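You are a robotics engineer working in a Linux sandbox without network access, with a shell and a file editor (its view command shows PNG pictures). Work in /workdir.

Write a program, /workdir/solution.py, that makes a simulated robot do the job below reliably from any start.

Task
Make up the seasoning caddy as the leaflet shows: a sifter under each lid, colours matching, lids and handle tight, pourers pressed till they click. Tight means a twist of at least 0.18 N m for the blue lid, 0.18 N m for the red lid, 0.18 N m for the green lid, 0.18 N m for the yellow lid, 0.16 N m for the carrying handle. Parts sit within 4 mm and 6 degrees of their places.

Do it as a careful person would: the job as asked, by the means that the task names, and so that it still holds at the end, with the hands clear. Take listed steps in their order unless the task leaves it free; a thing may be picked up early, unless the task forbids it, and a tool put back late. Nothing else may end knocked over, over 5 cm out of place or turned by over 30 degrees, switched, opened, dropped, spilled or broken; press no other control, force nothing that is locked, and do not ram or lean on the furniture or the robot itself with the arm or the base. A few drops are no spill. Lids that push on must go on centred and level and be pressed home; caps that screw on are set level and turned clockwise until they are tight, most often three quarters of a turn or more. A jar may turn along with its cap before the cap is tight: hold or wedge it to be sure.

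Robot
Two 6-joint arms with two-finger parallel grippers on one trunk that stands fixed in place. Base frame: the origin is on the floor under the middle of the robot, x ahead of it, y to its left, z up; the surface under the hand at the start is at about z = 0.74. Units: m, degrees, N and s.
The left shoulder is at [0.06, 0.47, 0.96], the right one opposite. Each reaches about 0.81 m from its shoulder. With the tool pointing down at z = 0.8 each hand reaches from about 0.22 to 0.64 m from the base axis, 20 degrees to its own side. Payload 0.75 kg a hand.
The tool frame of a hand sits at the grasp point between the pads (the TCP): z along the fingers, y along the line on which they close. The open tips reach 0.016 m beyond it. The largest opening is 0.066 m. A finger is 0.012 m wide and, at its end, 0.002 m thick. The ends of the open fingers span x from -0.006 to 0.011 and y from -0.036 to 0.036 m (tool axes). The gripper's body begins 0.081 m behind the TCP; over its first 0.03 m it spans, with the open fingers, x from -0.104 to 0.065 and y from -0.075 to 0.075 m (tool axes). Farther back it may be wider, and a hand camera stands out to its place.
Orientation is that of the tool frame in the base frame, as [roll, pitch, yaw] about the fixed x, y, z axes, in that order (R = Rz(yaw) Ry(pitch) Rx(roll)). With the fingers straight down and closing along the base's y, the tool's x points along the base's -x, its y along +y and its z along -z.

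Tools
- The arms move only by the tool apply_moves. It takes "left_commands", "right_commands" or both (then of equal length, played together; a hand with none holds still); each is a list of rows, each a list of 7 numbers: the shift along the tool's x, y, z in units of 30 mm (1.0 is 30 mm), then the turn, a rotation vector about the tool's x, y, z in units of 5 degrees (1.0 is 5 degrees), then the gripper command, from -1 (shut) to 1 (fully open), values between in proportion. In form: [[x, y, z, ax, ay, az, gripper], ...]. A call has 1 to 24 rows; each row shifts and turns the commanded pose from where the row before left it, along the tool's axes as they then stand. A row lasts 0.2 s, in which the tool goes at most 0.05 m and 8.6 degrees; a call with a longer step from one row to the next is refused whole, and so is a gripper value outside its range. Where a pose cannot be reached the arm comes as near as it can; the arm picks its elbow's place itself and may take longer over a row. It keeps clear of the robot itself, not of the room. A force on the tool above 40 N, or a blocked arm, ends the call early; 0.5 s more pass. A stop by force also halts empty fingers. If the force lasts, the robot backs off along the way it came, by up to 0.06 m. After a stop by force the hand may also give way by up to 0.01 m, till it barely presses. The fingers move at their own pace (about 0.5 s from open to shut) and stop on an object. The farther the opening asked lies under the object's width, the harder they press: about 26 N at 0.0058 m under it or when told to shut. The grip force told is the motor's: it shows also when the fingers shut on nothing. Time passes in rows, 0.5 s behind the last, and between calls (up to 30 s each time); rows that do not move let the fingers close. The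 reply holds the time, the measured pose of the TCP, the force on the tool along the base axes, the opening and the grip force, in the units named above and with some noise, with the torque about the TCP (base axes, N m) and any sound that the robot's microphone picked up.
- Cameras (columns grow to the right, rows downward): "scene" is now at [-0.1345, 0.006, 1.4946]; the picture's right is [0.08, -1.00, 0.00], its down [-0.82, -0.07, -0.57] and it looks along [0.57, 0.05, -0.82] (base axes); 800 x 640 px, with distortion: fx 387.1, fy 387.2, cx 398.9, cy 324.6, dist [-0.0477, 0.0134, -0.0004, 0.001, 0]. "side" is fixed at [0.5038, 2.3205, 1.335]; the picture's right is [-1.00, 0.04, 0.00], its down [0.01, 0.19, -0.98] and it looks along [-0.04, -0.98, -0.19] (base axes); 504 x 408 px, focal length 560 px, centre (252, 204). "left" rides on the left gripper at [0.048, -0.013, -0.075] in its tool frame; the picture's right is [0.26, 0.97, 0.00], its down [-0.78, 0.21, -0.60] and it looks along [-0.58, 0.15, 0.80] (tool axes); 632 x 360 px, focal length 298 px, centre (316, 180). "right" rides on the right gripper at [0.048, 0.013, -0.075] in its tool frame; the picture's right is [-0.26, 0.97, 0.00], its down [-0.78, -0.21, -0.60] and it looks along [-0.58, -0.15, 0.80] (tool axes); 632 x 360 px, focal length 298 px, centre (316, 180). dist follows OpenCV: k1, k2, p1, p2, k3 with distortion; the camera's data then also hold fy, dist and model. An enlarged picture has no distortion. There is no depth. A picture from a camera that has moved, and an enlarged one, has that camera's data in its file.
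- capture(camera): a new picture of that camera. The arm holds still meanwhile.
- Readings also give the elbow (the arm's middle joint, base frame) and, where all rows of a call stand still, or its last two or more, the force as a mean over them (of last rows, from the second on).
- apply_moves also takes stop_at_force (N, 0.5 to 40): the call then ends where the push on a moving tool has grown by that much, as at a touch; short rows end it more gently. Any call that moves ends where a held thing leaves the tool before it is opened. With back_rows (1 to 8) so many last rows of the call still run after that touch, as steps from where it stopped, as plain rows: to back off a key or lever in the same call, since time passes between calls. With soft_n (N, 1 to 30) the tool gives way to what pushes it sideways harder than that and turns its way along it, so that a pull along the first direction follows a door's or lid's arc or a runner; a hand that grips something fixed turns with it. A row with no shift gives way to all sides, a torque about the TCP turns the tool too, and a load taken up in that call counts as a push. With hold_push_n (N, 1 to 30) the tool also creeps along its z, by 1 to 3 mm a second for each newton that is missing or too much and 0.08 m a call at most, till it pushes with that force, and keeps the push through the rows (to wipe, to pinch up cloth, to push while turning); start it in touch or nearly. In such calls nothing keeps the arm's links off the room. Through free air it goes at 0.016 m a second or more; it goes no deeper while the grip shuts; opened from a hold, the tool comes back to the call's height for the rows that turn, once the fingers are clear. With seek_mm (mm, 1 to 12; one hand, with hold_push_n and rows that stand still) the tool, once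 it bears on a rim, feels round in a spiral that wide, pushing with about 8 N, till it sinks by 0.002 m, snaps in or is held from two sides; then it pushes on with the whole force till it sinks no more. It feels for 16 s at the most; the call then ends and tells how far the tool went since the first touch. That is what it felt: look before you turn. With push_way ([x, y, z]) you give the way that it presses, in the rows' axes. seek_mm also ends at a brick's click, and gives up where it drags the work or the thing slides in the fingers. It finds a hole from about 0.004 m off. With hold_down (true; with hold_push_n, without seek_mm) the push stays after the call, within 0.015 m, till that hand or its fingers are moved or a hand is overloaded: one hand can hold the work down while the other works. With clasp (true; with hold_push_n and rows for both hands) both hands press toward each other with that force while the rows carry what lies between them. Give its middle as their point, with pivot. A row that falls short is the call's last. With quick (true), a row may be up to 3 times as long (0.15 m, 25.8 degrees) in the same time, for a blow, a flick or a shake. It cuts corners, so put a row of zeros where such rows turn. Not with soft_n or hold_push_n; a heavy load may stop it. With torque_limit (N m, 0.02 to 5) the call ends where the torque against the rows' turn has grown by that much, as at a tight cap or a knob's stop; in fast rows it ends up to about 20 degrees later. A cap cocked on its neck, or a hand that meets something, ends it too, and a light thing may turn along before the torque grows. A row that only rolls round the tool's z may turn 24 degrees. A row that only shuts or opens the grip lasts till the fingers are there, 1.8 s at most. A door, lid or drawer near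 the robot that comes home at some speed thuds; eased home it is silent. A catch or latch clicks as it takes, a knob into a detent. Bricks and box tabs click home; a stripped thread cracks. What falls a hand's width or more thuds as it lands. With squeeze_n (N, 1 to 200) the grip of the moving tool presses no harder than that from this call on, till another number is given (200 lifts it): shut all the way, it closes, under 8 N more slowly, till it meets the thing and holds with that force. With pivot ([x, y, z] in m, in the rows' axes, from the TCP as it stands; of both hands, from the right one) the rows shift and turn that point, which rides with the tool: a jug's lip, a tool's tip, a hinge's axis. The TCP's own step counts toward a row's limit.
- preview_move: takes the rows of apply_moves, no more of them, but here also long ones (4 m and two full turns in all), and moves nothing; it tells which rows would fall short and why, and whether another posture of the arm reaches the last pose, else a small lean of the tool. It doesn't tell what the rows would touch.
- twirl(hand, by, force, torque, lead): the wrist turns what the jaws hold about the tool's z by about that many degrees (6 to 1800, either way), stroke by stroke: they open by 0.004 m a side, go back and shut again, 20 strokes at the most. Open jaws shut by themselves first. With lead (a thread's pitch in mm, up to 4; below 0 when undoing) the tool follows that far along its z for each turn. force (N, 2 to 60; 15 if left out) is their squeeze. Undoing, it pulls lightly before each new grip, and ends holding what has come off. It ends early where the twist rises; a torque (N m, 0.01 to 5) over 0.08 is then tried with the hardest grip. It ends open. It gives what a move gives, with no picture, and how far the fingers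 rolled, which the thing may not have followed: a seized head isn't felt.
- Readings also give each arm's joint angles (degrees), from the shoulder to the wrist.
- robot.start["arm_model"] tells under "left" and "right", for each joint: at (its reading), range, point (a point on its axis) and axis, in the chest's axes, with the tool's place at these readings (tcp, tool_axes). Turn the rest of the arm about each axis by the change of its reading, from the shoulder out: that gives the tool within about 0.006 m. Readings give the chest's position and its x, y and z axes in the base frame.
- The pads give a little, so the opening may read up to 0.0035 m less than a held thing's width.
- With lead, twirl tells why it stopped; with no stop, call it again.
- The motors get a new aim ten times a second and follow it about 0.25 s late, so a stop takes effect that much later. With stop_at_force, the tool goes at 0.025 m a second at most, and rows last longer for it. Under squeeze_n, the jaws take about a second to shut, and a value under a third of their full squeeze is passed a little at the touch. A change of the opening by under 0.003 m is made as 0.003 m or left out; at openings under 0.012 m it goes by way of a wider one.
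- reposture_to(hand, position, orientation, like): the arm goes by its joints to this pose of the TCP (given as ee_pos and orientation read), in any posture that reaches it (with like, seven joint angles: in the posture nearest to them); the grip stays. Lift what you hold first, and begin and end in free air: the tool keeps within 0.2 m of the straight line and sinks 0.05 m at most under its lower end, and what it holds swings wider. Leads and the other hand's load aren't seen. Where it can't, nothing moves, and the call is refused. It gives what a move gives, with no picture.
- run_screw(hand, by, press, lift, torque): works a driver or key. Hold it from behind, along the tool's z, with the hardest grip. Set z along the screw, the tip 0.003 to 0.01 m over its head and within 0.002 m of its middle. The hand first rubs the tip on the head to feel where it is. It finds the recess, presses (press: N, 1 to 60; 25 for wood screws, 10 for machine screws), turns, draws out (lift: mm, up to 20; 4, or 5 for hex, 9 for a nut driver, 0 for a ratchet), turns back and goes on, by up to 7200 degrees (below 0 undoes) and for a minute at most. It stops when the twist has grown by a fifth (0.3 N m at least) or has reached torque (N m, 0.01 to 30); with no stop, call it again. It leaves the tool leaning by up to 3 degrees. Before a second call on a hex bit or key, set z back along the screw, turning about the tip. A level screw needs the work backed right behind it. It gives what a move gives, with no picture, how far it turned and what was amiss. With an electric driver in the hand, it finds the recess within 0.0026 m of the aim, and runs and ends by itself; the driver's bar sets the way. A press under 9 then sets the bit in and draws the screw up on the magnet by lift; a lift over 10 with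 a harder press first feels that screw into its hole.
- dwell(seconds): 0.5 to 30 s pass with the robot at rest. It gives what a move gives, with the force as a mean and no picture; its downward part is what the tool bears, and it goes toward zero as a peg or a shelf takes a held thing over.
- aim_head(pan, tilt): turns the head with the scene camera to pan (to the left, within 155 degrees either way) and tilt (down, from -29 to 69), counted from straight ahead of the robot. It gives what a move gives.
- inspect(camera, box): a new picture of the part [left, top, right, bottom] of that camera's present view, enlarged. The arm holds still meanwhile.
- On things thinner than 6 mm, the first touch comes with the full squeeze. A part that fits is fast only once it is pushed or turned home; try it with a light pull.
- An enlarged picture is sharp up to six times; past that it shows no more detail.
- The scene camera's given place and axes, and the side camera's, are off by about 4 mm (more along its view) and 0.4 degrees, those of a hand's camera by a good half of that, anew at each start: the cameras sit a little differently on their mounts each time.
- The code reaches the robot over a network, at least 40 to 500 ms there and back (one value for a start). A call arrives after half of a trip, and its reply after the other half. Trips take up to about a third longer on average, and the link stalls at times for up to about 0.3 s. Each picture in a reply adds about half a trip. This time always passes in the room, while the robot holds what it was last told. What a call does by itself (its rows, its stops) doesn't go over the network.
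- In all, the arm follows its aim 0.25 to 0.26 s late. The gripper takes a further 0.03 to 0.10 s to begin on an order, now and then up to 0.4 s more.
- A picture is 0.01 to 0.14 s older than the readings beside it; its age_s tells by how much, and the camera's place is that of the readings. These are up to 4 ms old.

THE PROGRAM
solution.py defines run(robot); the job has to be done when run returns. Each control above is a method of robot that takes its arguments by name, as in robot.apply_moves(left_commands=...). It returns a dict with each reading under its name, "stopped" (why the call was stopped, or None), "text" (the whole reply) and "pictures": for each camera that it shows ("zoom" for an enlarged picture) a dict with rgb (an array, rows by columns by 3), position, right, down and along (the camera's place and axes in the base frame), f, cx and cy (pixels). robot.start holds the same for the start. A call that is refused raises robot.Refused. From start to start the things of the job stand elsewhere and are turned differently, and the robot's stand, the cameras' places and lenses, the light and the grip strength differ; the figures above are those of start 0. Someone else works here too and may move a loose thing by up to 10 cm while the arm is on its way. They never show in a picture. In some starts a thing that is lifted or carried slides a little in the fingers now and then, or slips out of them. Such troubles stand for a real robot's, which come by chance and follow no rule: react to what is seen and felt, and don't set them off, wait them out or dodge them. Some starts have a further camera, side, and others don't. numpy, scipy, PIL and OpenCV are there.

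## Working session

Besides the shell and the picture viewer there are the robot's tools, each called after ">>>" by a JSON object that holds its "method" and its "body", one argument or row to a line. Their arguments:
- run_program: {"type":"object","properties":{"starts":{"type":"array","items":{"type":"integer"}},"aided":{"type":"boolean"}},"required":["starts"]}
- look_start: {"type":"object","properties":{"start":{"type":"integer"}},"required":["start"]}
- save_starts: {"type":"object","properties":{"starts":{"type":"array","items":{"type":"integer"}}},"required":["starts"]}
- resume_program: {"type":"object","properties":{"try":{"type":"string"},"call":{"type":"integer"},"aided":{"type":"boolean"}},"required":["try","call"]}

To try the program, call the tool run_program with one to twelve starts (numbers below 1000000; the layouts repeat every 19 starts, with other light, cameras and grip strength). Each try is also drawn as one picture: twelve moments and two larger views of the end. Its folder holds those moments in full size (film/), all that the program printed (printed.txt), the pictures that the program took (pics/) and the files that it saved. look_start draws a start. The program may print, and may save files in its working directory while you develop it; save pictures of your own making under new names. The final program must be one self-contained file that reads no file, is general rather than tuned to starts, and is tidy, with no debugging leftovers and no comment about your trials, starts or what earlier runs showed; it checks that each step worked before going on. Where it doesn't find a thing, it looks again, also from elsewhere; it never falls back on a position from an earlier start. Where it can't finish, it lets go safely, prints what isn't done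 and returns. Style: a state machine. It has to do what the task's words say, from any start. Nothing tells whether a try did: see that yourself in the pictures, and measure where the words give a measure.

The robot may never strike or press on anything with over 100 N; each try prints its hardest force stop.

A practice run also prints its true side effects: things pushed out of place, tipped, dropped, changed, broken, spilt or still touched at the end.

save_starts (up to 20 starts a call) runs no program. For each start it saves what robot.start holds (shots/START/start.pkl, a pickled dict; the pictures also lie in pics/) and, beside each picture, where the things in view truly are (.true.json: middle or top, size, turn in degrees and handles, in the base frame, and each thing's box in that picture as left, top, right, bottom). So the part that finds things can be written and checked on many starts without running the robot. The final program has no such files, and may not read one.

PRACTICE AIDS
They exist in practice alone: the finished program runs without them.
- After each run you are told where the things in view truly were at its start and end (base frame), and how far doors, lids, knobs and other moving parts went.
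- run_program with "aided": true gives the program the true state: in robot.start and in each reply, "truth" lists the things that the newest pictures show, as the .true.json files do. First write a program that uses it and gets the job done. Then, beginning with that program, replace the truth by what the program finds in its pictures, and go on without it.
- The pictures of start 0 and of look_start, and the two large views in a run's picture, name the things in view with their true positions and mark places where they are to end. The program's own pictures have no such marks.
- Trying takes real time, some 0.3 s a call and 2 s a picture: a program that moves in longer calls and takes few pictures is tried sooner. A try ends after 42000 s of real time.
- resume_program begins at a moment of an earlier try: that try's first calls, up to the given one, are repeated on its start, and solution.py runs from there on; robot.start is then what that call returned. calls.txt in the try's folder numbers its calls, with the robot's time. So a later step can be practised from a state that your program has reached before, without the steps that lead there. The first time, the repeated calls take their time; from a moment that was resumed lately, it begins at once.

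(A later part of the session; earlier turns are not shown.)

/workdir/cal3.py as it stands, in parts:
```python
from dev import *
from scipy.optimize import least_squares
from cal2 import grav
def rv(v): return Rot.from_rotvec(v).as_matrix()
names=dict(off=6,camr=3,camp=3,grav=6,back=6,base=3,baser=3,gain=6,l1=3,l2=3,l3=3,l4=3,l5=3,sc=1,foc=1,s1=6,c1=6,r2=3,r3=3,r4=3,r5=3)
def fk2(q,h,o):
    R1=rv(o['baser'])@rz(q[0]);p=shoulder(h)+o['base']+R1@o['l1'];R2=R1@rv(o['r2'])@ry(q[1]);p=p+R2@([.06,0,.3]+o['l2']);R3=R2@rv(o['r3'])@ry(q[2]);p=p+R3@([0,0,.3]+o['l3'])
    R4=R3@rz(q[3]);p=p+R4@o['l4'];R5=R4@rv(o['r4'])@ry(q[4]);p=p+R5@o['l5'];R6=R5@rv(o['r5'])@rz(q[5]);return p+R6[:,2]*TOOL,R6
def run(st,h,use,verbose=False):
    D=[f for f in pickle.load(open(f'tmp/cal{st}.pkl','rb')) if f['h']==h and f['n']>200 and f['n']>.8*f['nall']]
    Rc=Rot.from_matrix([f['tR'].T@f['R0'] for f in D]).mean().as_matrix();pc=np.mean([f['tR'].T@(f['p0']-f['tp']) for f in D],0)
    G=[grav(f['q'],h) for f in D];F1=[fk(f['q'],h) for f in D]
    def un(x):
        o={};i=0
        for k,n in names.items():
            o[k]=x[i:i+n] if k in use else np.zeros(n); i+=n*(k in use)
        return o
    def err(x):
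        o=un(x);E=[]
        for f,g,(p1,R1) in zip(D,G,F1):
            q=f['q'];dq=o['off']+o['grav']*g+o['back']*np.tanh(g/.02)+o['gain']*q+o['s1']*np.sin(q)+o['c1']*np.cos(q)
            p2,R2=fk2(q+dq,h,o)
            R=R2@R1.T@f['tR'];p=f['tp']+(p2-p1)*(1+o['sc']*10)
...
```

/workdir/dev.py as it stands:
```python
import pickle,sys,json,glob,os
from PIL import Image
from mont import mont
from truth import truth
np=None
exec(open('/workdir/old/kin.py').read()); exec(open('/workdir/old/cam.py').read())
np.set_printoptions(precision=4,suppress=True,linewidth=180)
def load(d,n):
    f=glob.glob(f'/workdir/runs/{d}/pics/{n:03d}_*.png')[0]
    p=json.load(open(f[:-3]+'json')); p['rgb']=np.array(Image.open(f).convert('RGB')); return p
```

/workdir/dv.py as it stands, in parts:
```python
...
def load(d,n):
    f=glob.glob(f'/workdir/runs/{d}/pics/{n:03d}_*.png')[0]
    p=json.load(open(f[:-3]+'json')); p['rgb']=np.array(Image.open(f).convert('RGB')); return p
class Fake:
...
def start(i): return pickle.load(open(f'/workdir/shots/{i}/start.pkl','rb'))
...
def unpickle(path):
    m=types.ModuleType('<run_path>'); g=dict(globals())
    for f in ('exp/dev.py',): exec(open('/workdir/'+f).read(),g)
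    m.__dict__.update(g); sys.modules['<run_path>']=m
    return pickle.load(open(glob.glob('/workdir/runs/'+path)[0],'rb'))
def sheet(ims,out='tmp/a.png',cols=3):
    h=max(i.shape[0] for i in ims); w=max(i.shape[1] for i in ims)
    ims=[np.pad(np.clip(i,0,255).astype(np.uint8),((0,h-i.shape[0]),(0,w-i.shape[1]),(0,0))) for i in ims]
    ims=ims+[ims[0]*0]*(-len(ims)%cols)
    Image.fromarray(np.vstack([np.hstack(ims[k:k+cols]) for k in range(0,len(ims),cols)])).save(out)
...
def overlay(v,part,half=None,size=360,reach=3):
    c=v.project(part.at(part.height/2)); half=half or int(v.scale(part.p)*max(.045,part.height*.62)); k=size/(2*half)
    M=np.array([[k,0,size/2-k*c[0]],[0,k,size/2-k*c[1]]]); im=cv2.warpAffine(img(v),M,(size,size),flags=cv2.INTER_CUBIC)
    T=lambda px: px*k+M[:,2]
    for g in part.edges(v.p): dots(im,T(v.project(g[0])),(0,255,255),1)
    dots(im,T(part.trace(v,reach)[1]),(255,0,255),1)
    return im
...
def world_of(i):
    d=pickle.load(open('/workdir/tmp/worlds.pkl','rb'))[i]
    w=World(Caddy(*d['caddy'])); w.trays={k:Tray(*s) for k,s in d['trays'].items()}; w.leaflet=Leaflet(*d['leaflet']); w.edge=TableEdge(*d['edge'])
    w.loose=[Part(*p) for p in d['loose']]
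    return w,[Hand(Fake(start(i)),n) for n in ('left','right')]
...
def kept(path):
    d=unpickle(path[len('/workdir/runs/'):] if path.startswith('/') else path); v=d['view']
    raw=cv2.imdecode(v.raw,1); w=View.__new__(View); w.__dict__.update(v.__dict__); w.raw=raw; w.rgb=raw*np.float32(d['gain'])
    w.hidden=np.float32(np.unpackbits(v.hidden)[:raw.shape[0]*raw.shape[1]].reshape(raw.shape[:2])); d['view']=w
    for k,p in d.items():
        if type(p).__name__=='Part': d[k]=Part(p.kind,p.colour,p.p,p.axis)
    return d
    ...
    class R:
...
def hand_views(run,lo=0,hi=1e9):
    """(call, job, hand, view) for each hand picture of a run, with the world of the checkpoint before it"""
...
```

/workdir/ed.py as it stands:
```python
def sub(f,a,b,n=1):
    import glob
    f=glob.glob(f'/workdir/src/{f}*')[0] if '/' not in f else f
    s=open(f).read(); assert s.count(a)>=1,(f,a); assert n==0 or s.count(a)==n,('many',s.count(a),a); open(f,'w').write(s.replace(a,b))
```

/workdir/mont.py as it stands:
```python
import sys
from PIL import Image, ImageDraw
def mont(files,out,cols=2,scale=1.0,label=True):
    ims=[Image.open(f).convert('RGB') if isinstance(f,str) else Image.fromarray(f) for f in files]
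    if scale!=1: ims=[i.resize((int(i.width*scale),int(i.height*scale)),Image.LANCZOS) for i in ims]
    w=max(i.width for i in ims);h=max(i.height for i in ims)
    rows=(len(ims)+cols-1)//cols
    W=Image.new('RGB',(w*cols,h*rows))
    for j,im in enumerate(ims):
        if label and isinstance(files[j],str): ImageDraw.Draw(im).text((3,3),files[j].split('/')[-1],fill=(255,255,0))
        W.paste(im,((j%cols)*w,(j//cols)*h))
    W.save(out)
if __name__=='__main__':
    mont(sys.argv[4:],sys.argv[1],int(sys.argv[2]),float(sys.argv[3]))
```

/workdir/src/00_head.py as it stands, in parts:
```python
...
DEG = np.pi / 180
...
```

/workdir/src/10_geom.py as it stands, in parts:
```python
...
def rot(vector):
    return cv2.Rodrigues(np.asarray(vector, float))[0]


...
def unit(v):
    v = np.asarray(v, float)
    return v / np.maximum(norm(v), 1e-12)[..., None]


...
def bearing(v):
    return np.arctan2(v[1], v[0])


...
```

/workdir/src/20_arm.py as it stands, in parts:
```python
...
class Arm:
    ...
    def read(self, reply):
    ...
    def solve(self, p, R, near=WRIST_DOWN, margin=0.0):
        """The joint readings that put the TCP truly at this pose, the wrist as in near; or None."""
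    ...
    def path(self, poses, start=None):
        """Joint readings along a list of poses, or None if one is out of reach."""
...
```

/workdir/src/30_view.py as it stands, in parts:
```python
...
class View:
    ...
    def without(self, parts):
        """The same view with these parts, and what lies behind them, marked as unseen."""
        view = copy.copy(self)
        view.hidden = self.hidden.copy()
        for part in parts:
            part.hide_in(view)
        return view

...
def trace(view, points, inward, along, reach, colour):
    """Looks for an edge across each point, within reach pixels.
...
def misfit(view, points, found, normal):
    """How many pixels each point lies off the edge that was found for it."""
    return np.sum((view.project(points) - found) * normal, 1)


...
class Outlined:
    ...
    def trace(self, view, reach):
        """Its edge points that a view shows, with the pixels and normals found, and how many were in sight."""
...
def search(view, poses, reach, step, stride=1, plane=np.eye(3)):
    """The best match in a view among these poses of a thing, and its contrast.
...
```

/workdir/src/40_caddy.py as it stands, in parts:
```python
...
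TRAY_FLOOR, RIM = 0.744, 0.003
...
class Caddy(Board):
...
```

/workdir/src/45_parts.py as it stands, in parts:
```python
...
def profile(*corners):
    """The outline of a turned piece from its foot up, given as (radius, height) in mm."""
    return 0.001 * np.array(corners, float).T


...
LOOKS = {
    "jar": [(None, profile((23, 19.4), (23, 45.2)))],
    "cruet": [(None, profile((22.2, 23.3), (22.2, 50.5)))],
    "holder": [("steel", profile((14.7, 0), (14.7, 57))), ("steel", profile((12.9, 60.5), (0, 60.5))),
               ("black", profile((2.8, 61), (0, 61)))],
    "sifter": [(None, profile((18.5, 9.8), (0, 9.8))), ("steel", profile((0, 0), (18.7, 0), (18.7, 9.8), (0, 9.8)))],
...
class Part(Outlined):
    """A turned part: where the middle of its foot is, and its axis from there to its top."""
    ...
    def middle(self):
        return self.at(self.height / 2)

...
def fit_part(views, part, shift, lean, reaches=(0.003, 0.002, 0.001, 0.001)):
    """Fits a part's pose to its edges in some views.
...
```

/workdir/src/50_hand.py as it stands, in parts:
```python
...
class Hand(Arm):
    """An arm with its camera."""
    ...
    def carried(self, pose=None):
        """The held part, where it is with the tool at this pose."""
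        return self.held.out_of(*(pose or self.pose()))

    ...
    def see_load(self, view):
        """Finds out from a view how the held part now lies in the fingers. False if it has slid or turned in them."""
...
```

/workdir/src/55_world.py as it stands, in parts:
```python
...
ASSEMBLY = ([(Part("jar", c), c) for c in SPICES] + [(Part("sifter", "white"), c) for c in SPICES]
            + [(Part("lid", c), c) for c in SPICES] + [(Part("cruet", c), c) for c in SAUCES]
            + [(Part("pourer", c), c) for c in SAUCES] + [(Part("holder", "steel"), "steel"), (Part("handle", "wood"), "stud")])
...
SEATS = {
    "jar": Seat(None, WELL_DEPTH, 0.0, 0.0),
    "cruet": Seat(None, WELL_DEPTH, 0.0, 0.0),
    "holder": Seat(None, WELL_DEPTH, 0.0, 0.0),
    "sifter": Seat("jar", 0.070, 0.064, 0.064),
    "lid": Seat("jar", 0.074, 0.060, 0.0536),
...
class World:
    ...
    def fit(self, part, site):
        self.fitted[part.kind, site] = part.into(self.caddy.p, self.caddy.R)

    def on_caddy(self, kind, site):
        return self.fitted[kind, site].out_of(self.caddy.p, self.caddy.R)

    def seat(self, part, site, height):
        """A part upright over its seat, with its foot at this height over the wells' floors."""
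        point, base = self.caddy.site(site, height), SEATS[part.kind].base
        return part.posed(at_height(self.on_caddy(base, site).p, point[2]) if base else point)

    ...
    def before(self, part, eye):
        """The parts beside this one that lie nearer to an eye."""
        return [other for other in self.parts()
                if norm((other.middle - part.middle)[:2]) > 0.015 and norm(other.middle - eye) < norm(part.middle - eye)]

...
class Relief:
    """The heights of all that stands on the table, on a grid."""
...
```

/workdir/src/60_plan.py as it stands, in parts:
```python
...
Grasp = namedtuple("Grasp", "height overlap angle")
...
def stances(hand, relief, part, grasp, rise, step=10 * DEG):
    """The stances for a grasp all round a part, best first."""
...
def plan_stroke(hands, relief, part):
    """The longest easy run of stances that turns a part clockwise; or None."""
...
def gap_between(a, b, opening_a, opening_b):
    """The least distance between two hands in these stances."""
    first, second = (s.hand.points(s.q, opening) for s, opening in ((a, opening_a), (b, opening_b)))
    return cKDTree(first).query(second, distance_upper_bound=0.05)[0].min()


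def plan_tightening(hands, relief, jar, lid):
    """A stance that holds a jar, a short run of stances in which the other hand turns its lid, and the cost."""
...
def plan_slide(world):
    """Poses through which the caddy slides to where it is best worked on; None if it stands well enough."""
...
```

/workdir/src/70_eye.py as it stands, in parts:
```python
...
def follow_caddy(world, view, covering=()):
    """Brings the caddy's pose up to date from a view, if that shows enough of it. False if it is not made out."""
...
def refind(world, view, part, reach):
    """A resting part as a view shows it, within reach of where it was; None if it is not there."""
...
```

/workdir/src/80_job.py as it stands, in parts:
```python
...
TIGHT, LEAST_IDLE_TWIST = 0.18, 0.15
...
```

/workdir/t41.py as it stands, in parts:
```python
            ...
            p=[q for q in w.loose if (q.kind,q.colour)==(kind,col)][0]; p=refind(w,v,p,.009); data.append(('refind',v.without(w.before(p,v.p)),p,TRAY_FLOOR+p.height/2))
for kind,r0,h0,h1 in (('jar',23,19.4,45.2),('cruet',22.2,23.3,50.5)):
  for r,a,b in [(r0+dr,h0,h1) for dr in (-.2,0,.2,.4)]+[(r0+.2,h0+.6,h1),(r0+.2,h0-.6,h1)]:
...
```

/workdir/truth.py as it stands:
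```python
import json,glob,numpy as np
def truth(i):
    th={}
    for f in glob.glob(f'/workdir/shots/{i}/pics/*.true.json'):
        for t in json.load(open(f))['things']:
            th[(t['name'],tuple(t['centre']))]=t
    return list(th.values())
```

```bash
cd /workdir && python3 - <<'E'
s=open('t41.py').read()
s=s[:s.index("for kind,r0,h0,h1")]+'''
from scipy.optimize import least_squares
for kind,x0 in (('jar',[23.3,19.4,45.2]),('cruet',[22.4,24.5,50.5])):
    x0=np.array(x0)
    for it in range(3):
        LOOKS[kind]=[(None,profile((x0[0],x0[1]),(x0[0],x0[2])))]; T=[]
        for tag,v,p,z in data:
            if p.kind!=kind: continue
            f=p
            for _ in range(2): f,_s=fit_part([v],f,np.eye(3)*.004,np.diag([1,1,0])*DEG*.5,(0.002,0.001,0.001))
            t=f.trace(v,2); d=t[0]-f.p; h=d@f.axis; T.append((tag,v,f,z,t,unit(d-h[:,None]*f.axis),(h*1e3-x0[1])/(x0[2]-x0[1])))
        def res(x):
            out=[]
            for k,(tag,v,f,z,t,o,s) in enumerate(T):
                y=x[3+5*k:8+5*k]; R=rot([y[3]*DEG,y[4]*DEG,0]); loc=o*x[0]*1e-3+(x[1]+s*(x[2]-x[1]))[:,None]*1e-3*f.axis
                p=f.p+y[:3]*1e-3; ax=R@f.axis
                out+=[misfit(v,p+loc@R.T,t[1],t[2])/.3,[((p+ax*f.height/2)[2]-z)*1e3/(1 if tag=='refind' else .5)*2,*(ax[:2]/DEG*(1 if tag=='load' else 3))]]
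            return np.concatenate(out)
        S=least_squares(res,np.r_[x0,np.zeros(5*len(T))],loss='soft_l1',max_nfev=8); x0=S.x[:3]
        print(kind,x0,{tag:(round(np.median([(f.middle[2]-z)*1e3 for g,v,f,z,*_ in T if g==tag]),2),round(np.mean([np.abs(misfit(v,*t[:3])).mean() for g,v,f,z,t,*_ in T if g==tag]),3)) for tag in('refind','load','seated')},flush=True)
'''
open('t42.py','w').write(s)
E
time python3 t42.py
```

```text
jar [23.17 20.16 46.27] {'refind': (np.float64(-0.11), np.float64(0.171)), 'load': (np.float64(0.46), np.float64(0.188)), 'seated': (np.float64(0.34), np.float64(0.198))}
jar [23.11 20.34 46.39] {'refind': (np.float64(-0.77), np.float64(0.185)), 'load': (np.float64(-0.06), np.float64(0.177)), 'seated': (np.float64(-0.43), np.float64(0.208))}
jar [23.16 20.14 46.23] {'refind': (np.float64(-0.63), np.float64(0.186)), 'load': (np.float64(-0.04), np.float64(0.18)), 'seated': (np.float64(-0.27), np.float64(0.211))}
cruet [21.84 25.52 51.37] {'refind': (np.float64(-2.79), np.float64(0.226)), 'load': (np.float64(-1.04), np.float64(0.257)), 'seated': (np.float64(-2.37), np.float64(0.235))}
cruet [21.74 26.05 51.78] {'refind': (np.float64(-0.85), np.float64(0.24)), 'load': (np.float64(0.05), np.float64(0.187)), 'seated': (np.float64(-0.24), np.float64(0.245))}
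cruet [21.75 26.03 51.77] {'refind': (np.float64(-0.56), np.float64(0.238)), 'load': (np.float64(-0.0), np.float64(0.176)), 'seated': (np.float64(-0.17), np.float64(0.249))}
real	0m40.251s
user	0m45.151s
sys	0m1.065s
```

```bash
cd /workdir && grep -h -E "pourer|holder|handle|cruet" runs/045_start{50,52,66}/dev.log | grep -v checkpoint | cut -c1-175 | grep -E "load|seated" | awk 'NR<=64' | sed 's/axis \[[^]]*\]//; s/shift//' ; python3 - <<'E'
import json,glob
t=json.load(open(glob.glob('/workdir/shots/0/pics/*scene.true.json')[0]))
t=t if isinstance(t,list) else list(t.values())[0]
for x in t: print({k:v for k,v in x.items() if k in('name','size')})
E
```

```text
[800 1661s]   load black cruet  [-0.55  0.07  2.28]  clar 0.67 w 42.9 ang 20 TRUE-est [-2.5  0.2  2.3] tilt 0/1 True
[802 1662s]   load black cruet  [0.09 0.02 1.54]  clar 0.71 w 42.9 ang 20 TRUE-est [-3.  1.  4.] tilt 1/1 True
[810 1672s]   seated black cruet l20 [ 0.38  0.1  -1.96] [-0.91  0.74] plain 0.82 TRUE-est [-2.3  0.5  2. ] tilt 0/1
[825 1709s]   load orange cruet  [0.53 0.06 0.57]  clar 0.66 w 42.2 ang 20 TRUE-est [-2.3  0.6  1.8] tilt 0/0 True
[827 1711s]   load orange cruet  [-0.12 -0.12 -0.91]  clar 0.64 w 42.2 ang 20 TRUE-est [-1.8 -0.2  0.4] tilt 1/1 True
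[833 1719s]   seated orange cruet l20 [0.58 0.65 0.13] [-1.2   0.04] plain 0.75 TRUE-est [-1.3 -0.6 -0.1] tilt 0/1
[848 1763s]   load black pourer  [-0.13 -0.02 -0.29]  clar 0.70 w 24.3 ang 45  True
[850 1765s]   load black pourer  [-0.01  0.02  0.01]  clar 0.71 w 24.3 ang 45  True
[856 1772s]   seated black pourer l45 [ 0.21  3.17 -1.55] [-0.55 -0.3 ] plain 0.83 
[862 1791s]   seated black pourer r30 [-1.32  2.32 -1.53] [-0.3  -0.81] plain 0.81 
[868 1809s]   seated black pourer l0 [-1.38  0.85 -0.66] [ 0.24 -0.25] plain 0.85 
[878 1821s]   seated black pourer l0 [-1.43  0.93 -1.31] [ 0.28 -0.23] plain 0.84 
[895 1866s]   load orange pourer  [ 1.83  0.04 -0.41]  clar 0.63 w 24.3 ang 45  True
[897 1868s]   load orange pourer  [ 0.1  -0.05 -0.24]  clar 0.65 w 24.3 ang 45  True
[903 1876s]   seated orange pourer l45 [ 0.48 -0.1  -0.61] [-0.56  0.38] plain 0.71 
[905 1880s]   seated orange pourer l20 [-1.17  1.03  0.41] [ 0.27 -0.26] plain 0.79 
[917 1894s]   seated orange pourer l20 [-1.48  0.83 -0.78] [ 0.33 -0.25] plain 0.79 
[934 1926s]   load holder  [ 0.81  0.1  -0.32]  clar 0.66 w 28.2 ang 20 TRUE-est [-1.1  0.1 -0.7] tilt 0/1 True
[936 1927s]   load holder  [ 0.1  -0.03  0.01]  clar 0.63 w 28.2 ang 20 TRUE-est [-1.6 -0.  -0.3] tilt 0/0 True
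[942 1935s]   seated holder l20 [-0.79  0.01  1.53] [-0.14  0.11] plain 0.63 TRUE-est [-0.1 -1.4 -2. ] tilt 0/0
[978 2008s]   load handle  [ 0.32 -1.16  1.83]  clar 0.63 w 32.6 ang -70  True
[980 2010s]   load handle  [ 0.07 -0.01  0.13]  clar 0.65 w 32.6 ang -70  True
[987 2019s]   seated handle r-70 [-0.45  1.23  0.1 ] [ 0.13 -0.11] plain 0.66 
[993 2039s]   seated handle l0 [-0.5   1.08  0.18] [ 0.21 -0.07] plain 0.58 
[1110 2231s]   seated handle l0 [-0.44  1.52 -4.58] [ 0.14 -0.05] plain 0.60 
[912 1861s]   load black cruet  [-0.38  0.54  2.15]  clar 0.74 w 42.8 ang 20 TRUE-est [-3.5 -3.2  2.6] tilt 0/1 True
[914 1863s]   load black cruet  [-0.19 -0.08 -1.31]  clar 0.76 w 42.8 ang 20 TRUE-est [-2.2 -3.9  1.6] tilt 1/1 True
[922 1874s]   seated black cruet l20 [ 0.7   0.17 -0.56] [-1.06  1.08] plain 0.85 TRUE-est [-2.6 -3.1  0.6] tilt 0/2
[938 1912s]   load orange cruet  [0.54 0.78 3.04]  clar 0.76 w 42.3 ang 20 TRUE-est [-3.2 -1.6  3.6] tilt 0/0 True
[940 1913s]   load orange cruet  [-0.08 -0.1  -1.31]  clar 0.76 w 42.3 ang 20 TRUE-est [-2.4 -2.5  2.1] tilt 1/0 True
[946 1922s]   seated orange cruet l20 [-0.47  0.41 -0.13] [-0.86  0.3 ] plain 0.78 TRUE-est [-2.1 -2.5  0.1] tilt 0/1
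[961 1967s]   load black pourer  [-0.26  0.3   0.81]  clar 0.71 w 24.5 ang 45  True
[963 1969s]   load black pourer  [-0.08 -0.05  0.15]  clar 0.71 w 24.5 ang 45  True
[970 1978s]   seated black pourer l45 [-0.2  2.  -1.6] [-0.67 -0.32] plain 0.89 
[972 1985s]   seated black pourer l0 [-0.57  0.82 -0.94] [ 0.18 -0.38] plain 0.81 
[983 1997s]   seated black pourer l0 [-0.34  0.67 -1.84] [ 0.29 -0.36] plain 0.84 
[1002 2044s]   load orange pourer  [-0.18  0.49  0.9 ]  clar 0.67 w 24.3 ang 75  True
[1004 2046s]   load orange pourer  [ 0.03 -0.02  0.05]  clar 0.69 w 24.3 ang 75  True
[1011 2057s]   seated orange pourer l75 [-1.14 -0.28 -1.39] [0.41 0.17] plain 0.63 
[1013 2062s]   seated orange pourer l20 [-1.91  0.96  0.3 ] [ 0.3  -0.22] plain 0.77 
[1024 2076s]   seated orange pourer l20 [-1.76  1.27 -0.93] [ 0.42 -0.28] plain 0.78 
[1038 2104s]   load holder  [-0.38  0.1   0.11]  clar 0.68 w 28.5 ang 20 TRUE-est [-1.7 -2.9 -0.6] tilt 0/1 True
[1040 2106s]   load holder  [0.01 0.04 0.11]  clar 0.70 w 28.5 ang 20 TRUE-est [-1.9 -3.1 -0. ] tilt 1/0 True
[1046 2115s]   seated holder l20 [-0.36 -0.27  1.06] [-0.27  0.21] plain 0.65 TRUE-est [-0.9 -3.5 -1.6] tilt 0/0
[1062 2151s]   load handle  [-0.71  0.67  1.88]  clar 0.70 w 31.5 ang -90  True
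[1064 2153s]   load handle  [ 0.21 -0.02 -0.01]  clar 0.69 w 31.5 ang -90  True
[1073 2164s]   seated handle r-90 [-0.08  0.82 -0.07] [-0.02 -0.26] plain 0.69 
[1079 2183s]   seated handle l0 [-0.18 -0.19  0.11] [ 0.   -0.11] plain 0.58 
[1191 2370s]   seated handle l0 [-0.23  0.14 -4.6 ] [-0.04 -0.09] plain 0.58 
[799 1638s]   load black cruet  [-2.33  0.17  2.06]  clar 0.72 w 42.5 ang 20 TRUE-est [2.7 5.  1.2] tilt 1/0 True
[801 1640s]   load black cruet  [-0.07  0.05 -1.21]  clar 0.72 w 42.5 ang 20 TRUE-est [ 3.   5.1 -0.2] tilt 2/0 True
[808 1648s]   seated black cruet l20 [ 0.24 -0.89  0.22] [-1.06  0.96] plain 0.80 TRUE-est [ 3.   4.8 -0.2] tilt 0/1
[824 1684s]   load orange cruet  [-0.87  0.4  -0.05]  clar 0.79 w 42.8 ang 20 TRUE-est [3.4 4.7 0.5] tilt 0/1 True
[826 1685s]   load orange cruet  [-0.04  0.03  0.11]  clar 0.79 w 42.8 ang 20 TRUE-est [2.7 4.9 0.7] tilt 1/0 True
[835 1696s]   seated orange cruet l20 [ 0.51 -1.11 -1.51] [-0.67  0.25] plain 0.87 TRUE-est [2.8 6.1 1.5] tilt 0/1
[854 1750s]   load black pourer  [ 0.49  0.03 -0.21]  clar 0.72 w 24.3 ang 45  True
[856 1752s]   load black pourer  [-0.1   0.01  0.09]  clar 0.73 w 24.3 ang 45  True
[863 1760s]   seated black pourer l45 [ 0.58 -0.79 -1.34] [-0.69  0.34] plain 0.82 
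[865 1767s]   seated black pourer l0 [-0.87 -0.05 -0.2 ] [ 0.37 -0.47] plain 0.88 
[877 1780s]   seated black pourer l0 [-0.73  0.35 -1.13] [ 0.27 -0.32] plain 0.90 
[896 1823s]   load orange pourer  [-2.05  0.16  2.79]  clar 0.64 w 24.3 ang 55  True
[898 1825s]   load orange pourer  [-0.24  0.03  0.7 ]  clar 0.66 w 24.3 ang 55  True
[907 1836s]   seated orange pourer l55 [-0.63 -0.15 -1.42] [0.12 0.33] plain 0.68 
[909 1841s]   seated orange pourer l10 [-1.51  1.03  0.5 ] [ 0.77 -0.35] plain 0.76 Traceback (most recent call last):
  File "<stdin>", line 4, in <module>
TypeError: 'float' object is not iterable
```

```bash
cd /workdir && cat > t43.py <<'E'
from dv import *
import re
from scipy.optimize import least_squares
data=[]; ims=[]
for run in '045_start50,045_start52,045_start66,044_start39'.split(','):
    d=glob.glob(f'/workdir/runs/{run}*')[0]; L=open(d+'/dev.log').read().split('\n')
    logs={int(l[1:].split()[0]):l for l in L if ('  load' in l or 'seated' in l or 'refind' in l) and 'holder' in l and 'TRUE' in l}
    for n,w,H,v in hand_views(run,min(logs),max(logs)):
        if n not in logs: continue
        l=logs[n]; dz=float(re.search(r'TRUE-est \[([^\]]*)\]',l).group(1).split()[2])*1e-3
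        if '  load' in l:
            k=kept(glob.glob(d+'/k_%04d_load.pkl'%n)[0]); H.held=k['held']; H.width=k['width']; H.grasp=k['grasp']; v=k['view']; H.q=H.solve(*k['pose'],H.q); H.see_load(v); p=H.carried(); data.append(('load',v,p,p.middle[2]+dz))
        elif 'seated' in l:
            follow_caddy(w,v); p=w.seat(Part('holder','steel'),'steel',0); data.append(('seated',v.without(w.before(p,v.p)),p,p.middle[2]))
        else:
            p=[q for q in w.loose if q.kind=='holder'][0]; p=refind(w,v,p,.009); data.append(('refind',v.without(w.before(p,v.p)),p,TRAY_FLOOR+p.height/2))
for tag,v,p,z in data:
    f=p
    for _ in range(2): f,_s=fit_part([v],f,np.eye(3)*.004,np.diag([1,1,0])*DEG*.5,(0.002,0.001,0.001))
    print(tag,'%.1f'%((f.middle[2]-z)*1e3),'%.2f'%np.abs(misfit(v,*f.trace(v,2)[:3])).mean()); ims.append(overlay(v,f,reach=2))
sheet(ims[:12],cols=4)
E
python3 t43.py
```

```text
refind 1.0 0.25
load 0.8 0.43
load 0.5 0.43
seated 1.7 0.33
refind 0.3 0.30
load 0.8 0.42
load 0.3 0.43
seated 1.2 0.38
refind 0.4 0.27
load 0.7 0.46
load 0.1 0.44
seated 1.2 0.37
refind 0.9 0.36
load 0.3 0.37
load 0.5 0.39
seated 1.2 0.28
```

View /workdir/tmp/a.png

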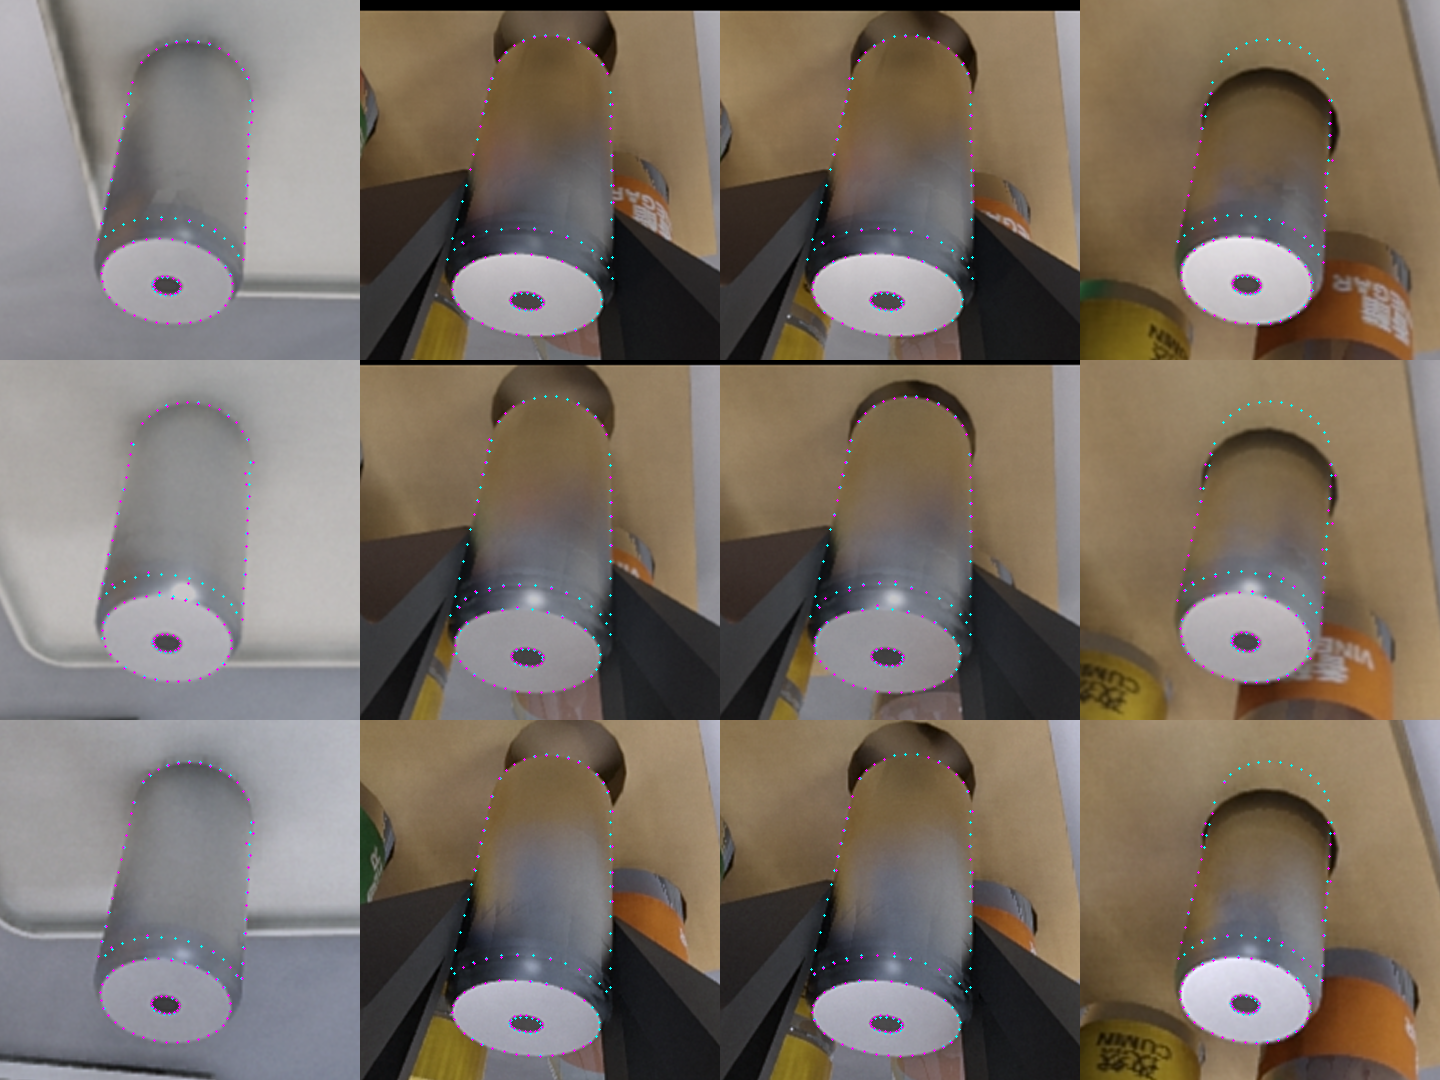

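```bash
cd /workdir && python3 - <<'E'
s=open('t43.py').read()
s=s[:s.index("for tag,v,p,z in data")]+'''
for r,rt,ht,rh,hh in ((14.7,12.9,60.5,2.8,61),(14.8,13,60.5,2.8,60.6),(14.8,13,61,2.8,61),(15,13,60.5,2.8,60.6),(14.8,13,60,2.8,60.1),(14.9,13,61,3,61),(15,13,61,3,61)):
    LOOKS['holder']=[("steel", profile((r, 0), (r, 57))), ("steel", profile((rt, ht), (0, ht))),("black", profile((rh, hh), (0, hh)))]; out={}
    for tag,v,p,z in data:
        f=p
        for _ in range(2): f,_s=fit_part([v],f,np.eye(3)*.004,np.diag([1,1,0])*DEG*.5,(0.002,0.001,0.001))
        out.setdefault(tag,[]).append(((f.middle[2]-z)*1e3,np.abs(misfit(v,*f.trace(v,2)[:3])).mean()))
    print(r,rt,ht,rh,hh,{k:np.round(np.mean(x,0),2).tolist() for k,x in out.items()})
'''
open('t44.py','w').write(s)
E
python3 t44.py
```

```text
14.7 12.9 60.5 2.8 61 {'refind': [0.67, 0.29], 'load': [0.49, 0.42], 'seated': [1.32, 0.34]}
14.8 13 60.5 2.8 60.6 {'refind': [0.18, 0.27], 'load': [0.27, 0.34], 'seated': [0.78, 0.3]}
14.8 13 61 2.8 61 {'refind': [-0.34, 0.29], 'load': [-0.26, 0.43], 'seated': [0.3, 0.29]}
15 13 60.5 2.8 60.6 {'refind': [-0.18, 0.24], 'load': [0.12, 0.31], 'seated': [0.32, 0.28]}
14.8 13 60 2.8 60.1 {'refind': [0.74, 0.26], 'load': [0.84, 0.35], 'seated': [1.27, 0.28]}
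14.9 13 61 3 61 {'refind': [-0.58, 0.28], 'load': [-0.36, 0.37], 'seated': [-0.05, 0.29]}
15 13 61 3 61 {'refind': [-0.78, 0.28], 'load': [-0.44, 0.33], 'seated': [-0.31, 0.3]}
```

```bash
cd /workdir && python3 - <<'E'
from ed import sub
sub('45','''    "jar": [(None, profile((23, 19.4), (23, 45.2)))],
    "cruet": [(None, profile((22.2, 23.3), (22.2, 50.5)))],
    "holder": [("steel", profile((14.7, 0), (14.7, 57))), ("steel", profile((12.9, 60.5), (0, 60.5))),
               ("black", profile((2.8, 61), (0, 61)))],''','''    "jar": [(None, profile((23.2, 20), (23.2, 46.1)))],
    "cruet": [(None, profile((21.8, 26), (21.8, 51.8)))],
    "holder": [("steel", profile((15, 0), (15, 57))), ("steel", profile((13, 60.5), (0, 60.5))),
               ("black", profile((3, 60.6), (0, 60.6)))],''')
sub('45','"cruet": profile((22.2, 0), (22.2, 72)','"cruet": profile((22, 0), (22, 72)')
E
cat t8.py; cat > t45.py <<'E'
from dv import *
for i in range(19):
    w,H=world_of(i); path=plan_slide(w); c=path[-1] if path else w.caddy
    print(i,'edge %.3f'%w.edge.p[0],'caddy',np.round(c.state*[1,1,1/DEG],3),'trays y',[round(t.p[1],3) for t in w.trays.values()])
E
python3 t45.py
```

```text
from dv import *
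def d(s): return '%s%d/%.0f'%(s.hand.name[0],round(s.grasp.angle/DEG),s.cost)
def route(w,hand,part,a,b,tgt,others):
    rel=Relief(w,[part]); hand.q=a.q; hand.held=part.into(a.p,a.R)
    r=plan_route(hand,rel,hand.solve(a.p+.03*UP,a.R,a.q),hand.solve(b.p+.03*UP,b.R,b.q),width_at(part,a.grasp.height),others); hand.held=None
    return '' if r else '!ROUTE'
def dry(i,show=('jar','cruet','holder'),tight=False):
    w,hands=world_of(i); path=plan_slide(w)
    if path: w.caddy=path[-1]
    t0=time.time(); line=[]
    for p,site in ASSEMBLY:
        S=SEATS[p.kind]; tgt=w.seat(p,site,S.rest); opts=[l for l in w.loose if (l.kind,l.colour)==(p.kind,p.colour)]
        if not opts: line.append('?'+str(p)); w.fit(w.seat(p,site,S.home),site); continue
        best=None
        for part in opts:
            rel=Relief(w,[part]); t=plan_transfer(hands,rel,part,tgt)
            if t and (best is None or t[0]<best[0][0]): best=(t,part)
        s=p.kind[0]+site[0]+':'
        if best:
            t,part=best; s+=d(t[1])+'>%.0f'%t[2].cost+route(w,t[1].hand,part,t[1],t[2],tgt,None)
            if viewpoint(Relief(w),t[1],part.mark,clearance(part,t[1])) is None: s+='!VIEW'
            if t[0]>8: s+='!'
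        else:
            for part in opts:
                rel=Relief(w,[part]); r=plan_relay(w,hands,rel,part,tgt)
                if r: break
            s+='RELAY %s %.0f'%(d(r[1]),r[0]) if r else '!NONE'
        w.loose.remove(part); w.fit(w.seat(p,site,S.home),site)
        rel=Relief(w,[k for k in w.fitted if k[1]==site])
        if p.kind in('lid','handle') and tight:
            run=plan_stroke(hands,rel,tgt); s+=' S%sx%d'%(d(run[0]),len(run)) if run else ' !STROKE'
        if p.kind=='lid' and tight:
            tt=plan_tightening(hands,rel,w.on_caddy('jar',site),w.on_caddy('lid',site)); s+=' T%s,%s=%.0f'%(d(tt[1]),d(tt[2][0]),tt[0]) if tt else ' !TIGHT'
        if p.kind=='pourer' and tight:
            o=plan_pick(hands,rel,w.on_caddy('pourer',site),PRESS); s+=' P'+d(o[0]) if o else ' !PRESS'
        if p.kind in show or '!' in s or 'RELAY' in s: line.append(s)
    print(i,' '.join(line),'%.0fs'%(time.time()-t0),flush=True)
if __name__=='__main__':
    for i in eval(sys.argv[1]): dry(i,*map(eval,sys.argv[2:]))
0 edge 0.250 caddy [  0.391   0.056 354.835] trays y [np.float64(0.286), np.float64(-0.353)]
1 edge 0.241 caddy [  0.383   0.078 352.958] trays y [np.float64(0.389), np.float64(-0.246)]
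2 edge 0.242 caddy [  0.386   0.08  354.397] trays y [np.float64(0.325), np.float64(-0.322)]
3 edge 0.252 caddy [ 0.396  0.092 -7.129] trays y [np.float64(0.487), np.float64(-0.153)]
4 edge 0.253 caddy [  0.393   0.082 353.804] trays y [np.float64(0.443), np.float64(-0.195)]
5 edge 0.219 caddy [  0.379   0.083 352.45 ] trays y [np.float64(0.343), np.float64(-0.304)]
6 edge 0.302 caddy [ 0.427  0.079 -3.488] trays y [np.float64(0.395), np.float64(-0.244)]
7 edge 0.307 caddy [ 0.436  0.08  -5.138] trays y [np.float64(0.343), np.float64(-0.296)]
8 edge 0.224 caddy [  0.38    0.056 353.457] trays y [np.float64(0.287), np.float64(-0.353)]
9 edge 0.293 caddy [ 0.425  0.066 -5.049] trays y [np.float64(0.294), np.float64(-0.346)]
10 edge 0.252 caddy [  0.391   0.077 352.458] trays y [np.float64(0.438), np.float64(-0.202)]
11 edge 0.244 caddy [ 0.385  0.079 -7.487] trays y [np.float64(0.457), np.float64(-0.217)]
12 edge 0.283 caddy [  0.421   0.075 353.736] trays y [np.float64(0.378), np.float64(-0.247)]
13 edge 0.249 caddy [ 0.391  0.061 -8.928] trays y [np.float64(0.291), np.float64(-0.365)]
14 edge 0.294 caddy [  0.423   0.078 354.423] trays y [np.float64(0.39), np.float64(-0.249)]
15 edge 0.293 caddy [ 0.423  0.087 -2.298] trays y [np.float64(0.486), np.float64(-0.169)]
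16 edge 0.295 caddy [  0.428   0.084 356.914] trays y [np.float64(0.338), np.float64(-0.314)]
17 edge 0.241 caddy [  0.381   0.048 355.857] trays y [np.float64(0.284), np.float64(-0.352)]
18 edge 0.254 caddy [  0.392   0.078 351.346] trays y [np.float64(0.334), np.float64(-0.305)]
```

```bash
cd /workdir && cat > t46.py <<'E'
from dv import *
from t8 import d
exec(sys.argv[1] if len(sys.argv)>1 else '')
def hands_of(run):
    ck=sorted(glob.glob(f'/workdir/runs/{run}*/ck_*.pkl'))[0]; job=unpickle(ck[len('/workdir/runs/'):]); H=[Hand(Fake(start(0)),n) for n in('left','right')]
    for h,g in zip(H,job.hands): h.calibration=g.calibration
    return H
if __name__=='__main__':
  for run in ('045_start52','045_start50','045_start66','045_start61','044_start39'):
    H=hands_of(run); print(run,[np.round(h.calibration[:5]/DEG,1) for h in H])
    for x,y,yaw in ((.42,.075,-6),(.435,.072,-10),(.45,.08,-6),(.465,.08,-6)):
        w,_=world_of(14); w.caddy=Caddy(x,y,yaw*DEG); w.loose=[p for p in w.loose if p.kind not in('jar','sifter','lid')]
        for p,s in ASSEMBLY[:12]: w.fit(w.seat(p,s,SEATS[p.kind].home),s)
        rel=Relief(w,[k for k in w.fitted if k[1]=='yellow']); t0=time.time()
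        tt=plan_tightening(H,rel,w.on_caddy('jar','yellow'),w.on_caddy('lid','yellow')); run_=plan_stroke(H,rel,w.on_caddy('lid','yellow'))
        print('  ',x,'T%s,%s=%.0f'%(d(tt[1]),d(tt[2][0]),tt[0]) if tt else '!TIGHT','S%sx%d'%(d(run_[0]),len(run_)) if run_ else ' !STROKE','%.0fs'%(time.time()-t0),flush=True)
E
python3 t46.py
```

```text
045_start52 [array([-0.2, -0.2, -2.6, -0.1,  2. ]), array([-0.3,  0.1, -0.1, -0.1,  1.2])]
   0.42 Tr64/1,l40/3=5 Sl30/1x14 1s
   0.435 Tr64/1,l40/8=7 Sl30/0x11 0s
   0.45 !TIGHT Sl30/0x10 0s
   0.465 !TIGHT Sl30/1x8 0s
045_start50 [array([ 0.1,  0.7, -4.5, -0.6,  0.4]), array([-0.1, -0.2, -2.8, -0.5,  0.3])]
   0.42 Tr64/1,l40/3=5 Sl30/1x14 1s
   0.435 Tr64/1,l40/8=7 Sl30/0x11 0s
   0.45 !TIGHT Sl30/0x10 0s
   0.465 !TIGHT Sl30/1x8 0s
045_start66 [array([ 0.5, -0.2, -0.1,  0.7,  0.8]), array([ 0.1, -0.3, -1.5, -2. , -0.3])]
   0.42 Tr64/1,l40/1=4 Sl30/0x15 0s
   0.435 Tr64/1,l40/8=8 Sl30/1x12 0s
   0.45 !TIGHT Sl30/1x12 0s
   0.465 !TIGHT Sl30/1x9 0s
045_start61 [array([-0.6,  0.3, -0.8,  1. ,  1.9]), array([ 0.3,  0.4, -0.7,  0.9, -2.1])]
   0.42 Tr64/1,l40/1=4 Sl30/1x15 1s
   0.435 Tr64/1,l40/8=7 Sl30/1x12 1s
   0.45 Tr64/1,l40/4=7 Sl30/0x11 0s
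   0.465 !TIGHT Sl30/0x8 0s
044_start39 [array([-0. ,  0. ,  1.4, -2.4, -2.4]), array([ 0.1, -0. , -1.5, -0.9, -1.3])]
   0.42 Tr64/1,l40/3=5 Sl30/0x13 1s
   0.435 Tr64/1,l40/8=9 Sl30/1x10 1s
   0.45 !TIGHT Sl30/1x9 0s
   0.465 !TIGHT Sl30/1x6 0s
```

```bash
cd /workdir && python3 t46.py "TIGHTEN=Grip((0.016,),0.007,(20,30,40,50))" | head -12;  python3 t46.py "TIGHTEN=Grip((0.016,),0.007,(20,30,40,50,57)); TURNS['lid']=Grip((0.014,),0.008,(0,10,20,30,40))" | head -12
```

```text
045_start52 [array([-0.2, -0.2, -2.6, -0.1,  2. ]), array([-0.3,  0.1, -0.1, -0.1,  1.2])]
   0.42 Tr64/1,l40/3=5 Sl30/1x14 1s
   0.435 Tr64/1,l40/8=7 Sl30/0x11 1s
   0.45 !TIGHT Sl30/0x10 0s
   0.465 !TIGHT Sl30/1x8 0s
045_start50 [array([ 0.1,  0.7, -4.5, -0.6,  0.4]), array([-0.1, -0.2, -2.8, -0.5,  0.3])]
   0.42 Tr64/1,l40/3=5 Sl30/1x14 1s
   0.435 Tr64/1,l40/8=7 Sl30/0x11 1s
   0.45 !TIGHT Sl30/0x10 0s
   0.465 !TIGHT Sl30/1x8 0s
045_start66 [array([ 0.5, -0.2, -0.1,  0.7,  0.8]), array([ 0.1, -0.3, -1.5, -2. , -0.3])]
   0.42 Tr64/1,l40/1=4 Sl30/0x15 1s
045_start52 [array([-0.2, -0.2, -2.6, -0.1,  2. ]), array([-0.3,  0.1, -0.1, -0.1,  1.2])]
   0.42 Tr64/1,l40/3=5 Sl30/1x14 1s
   0.435 Tr64/1,l40/8=7 Sl30/0x11 1s
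   0.45 !TIGHT Sl30/0x10 0s
   0.465 !TIGHT Sl30/1x8 0s
045_start50 [array([ 0.1,  0.7, -4.5, -0.6,  0.4]), array([-0.1, -0.2, -2.8, -0.5,  0.3])]
   0.42 Tr64/1,l40/3=5 Sl30/1x14 1s
   0.435 Tr64/1,l40/8=7 Sl30/0x11 1s
   0.45 !TIGHT Sl30/0x10 0s
   0.465 !TIGHT Sl30/1x8 0s
045_start66 [array([ 0.5, -0.2, -0.1,  0.7,  0.8]), array([ 0.1, -0.3, -1.5, -2. , -0.3])]
   0.42 Tr64/1,l40/1=4 Sl30/0x15 1sTraceback (most recent call last):
  File "/workdir/t46.py", line 16, in <module>
    print('  ',x,'T%s,%s=%.0f'%(d(tt[1]),d(tt[2][0]),tt[0]) if tt else '!TIGHT','S%sx%d'%(d(run_[0]),len(run_)) if run_ else ' !STROKE','%.0fs'%(time.time()-t0),flush=True)
    ~~~~~^^^^^^^^^^^^^^^^^^^^^^^^^^^^^^^^^^^^^^^^^^^^^^^^^^^^^^^^^^^^^^^^^^^^^^^^^^^^^^^^^^^^^^^^^^^^^^^^^^^^^^^^^^^^^^^^^^^^^^^^^^^^^^^^^^^^^^^^^^^^^^^^^^^^^^^^^^^^^^^^^^^
BrokenPipeError: [Errno 32] Broken pipe
Exception ignored on flushing sys.stdout:
BrokenPipeError: [Errno 32] Broken pipe
Traceback (most recent call last):
  File "/workdir/t46.py", line 16, in <module>
    print('  ',x,'T%s,%s=%.0f'%(d(tt[1]),d(tt[2][0]),tt[0]) if tt else '!TIGHT','S%sx%d'%(d(run_[0]),len(run_)) if run_ else ' !STROKE','%.0fs'%(time.time()-t0),flush=True)
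    ~~~~~^^^^^^^^^^^^^^^^^^^^^^^^^^^^^^^^^^^^^^^^^^^^^^^^^^^^^^^^^^^^^^^^^^^^^^^^^^^^^^^^^^^^^^^^^^^^^^^^^^^^^^^^^^^^^^^^^^^^^^^^^^^^^^^^^^^^^^^^^^^^^^^^^^^^^^^^^^^^^^^^^^^
BrokenPipeError: [Errno 32] Broken pipe
Exception ignored on flushing sys.stdout:
BrokenPipeError: [Errno 32] Broken pipe
```

```bash
cd /workdir && cat > t47.py <<'E'
from t46 import *
H=hands_of('045_start52')
w,_=world_of(14); w.caddy=Caddy(.455,.08,-6*DEG); w.loose=[p for p in w.loose if p.kind not in('jar','sifter','lid')]
for p,s in ASSEMBLY[:12]: w.fit(w.seat(p,s,SEATS[p.kind].home),s)
rel=Relief(w,[k for k in w.fitted if k[1]=='yellow']); jar,lid=w.on_caddy('jar','yellow'),w.on_caddy('lid','yellow')
B=lambda s:round(bearing(s.R[:,2])/DEG)
HS={};TS={}
for h in H:
    for a in (50,57,64,71,78):
        S=stances(h,rel,jar,Grasp(.027,.007,a*DEG),.055,4*DEG); HS[h.name,a]=S; print('hold',h.name,a,[(B(s),round(s.cost)) for s in sorted(S,key=B)][::2])
    for a in (30,40,50,60):
        S=stances(h,rel,lid,Grasp(.016,.007,a*DEG),.025,5*DEG); TS[h.name,a]=S; print('turn',h.name,a,[(B(s),round(s.cost)) for s in sorted(S,key=B)][::2])
for ha in (64,71,78):
  for ta in (40,50,60):
    for hs in sorted(HS['right',ha],key=B)[::-1][:7:3]:
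        print(ha,B(hs),ta,[(B(s),round(1e3*min(.05,gap_between(hs,s,.046,.054)))) for s in sorted(TS['left',ta],key=B)[:14:2]])
E
python3 t47.py
```

```text
hold left 50 [(-92, 4)]
hold left 57 []
hold left 64 []
hold left 71 []
hold left 78 []
turn left 30 [(-75, 2), (-65, 2), (-55, 0), (-45, 0), (-35, 0), (-25, 0), (-15, 0)]
turn left 40 [(-90, 2), (-80, 3), (-70, 4), (-60, 8), (-50, 2), (-40, 0), (-30, 0), (-20, 0), (-10, 0), (0, 0)]
turn left 50 [(-95, 1), (-85, 2), (-75, 8)]
turn left 60 [(-95, 1), (-85, 2), (-75, 9)]
hold right 50 []
hold right 57 [(76, 4)]
hold right 64 [(72, 9)]
hold right 71 []
hold right 78 []
turn right 30 []
turn right 40 [(20, 1), (30, 0), (40, 3), (50, 7), (60, 8), (70, 2)]
turn right 50 [(25, 3), (35, 7), (65, 4), (75, 1)]
turn right 60 [(65, 5), (75, 1), (85, 1)]
64 76 40 [(-90, 12), (-80, 9), (-70, 7), (-60, 7), (-50, 7), (-40, 7), (-30, 5)]
64 76 50 [(-95, 14), (-85, 10), (-75, 7)]
64 76 60 [(-95, 13), (-85, 9), (-75, 7)]
```

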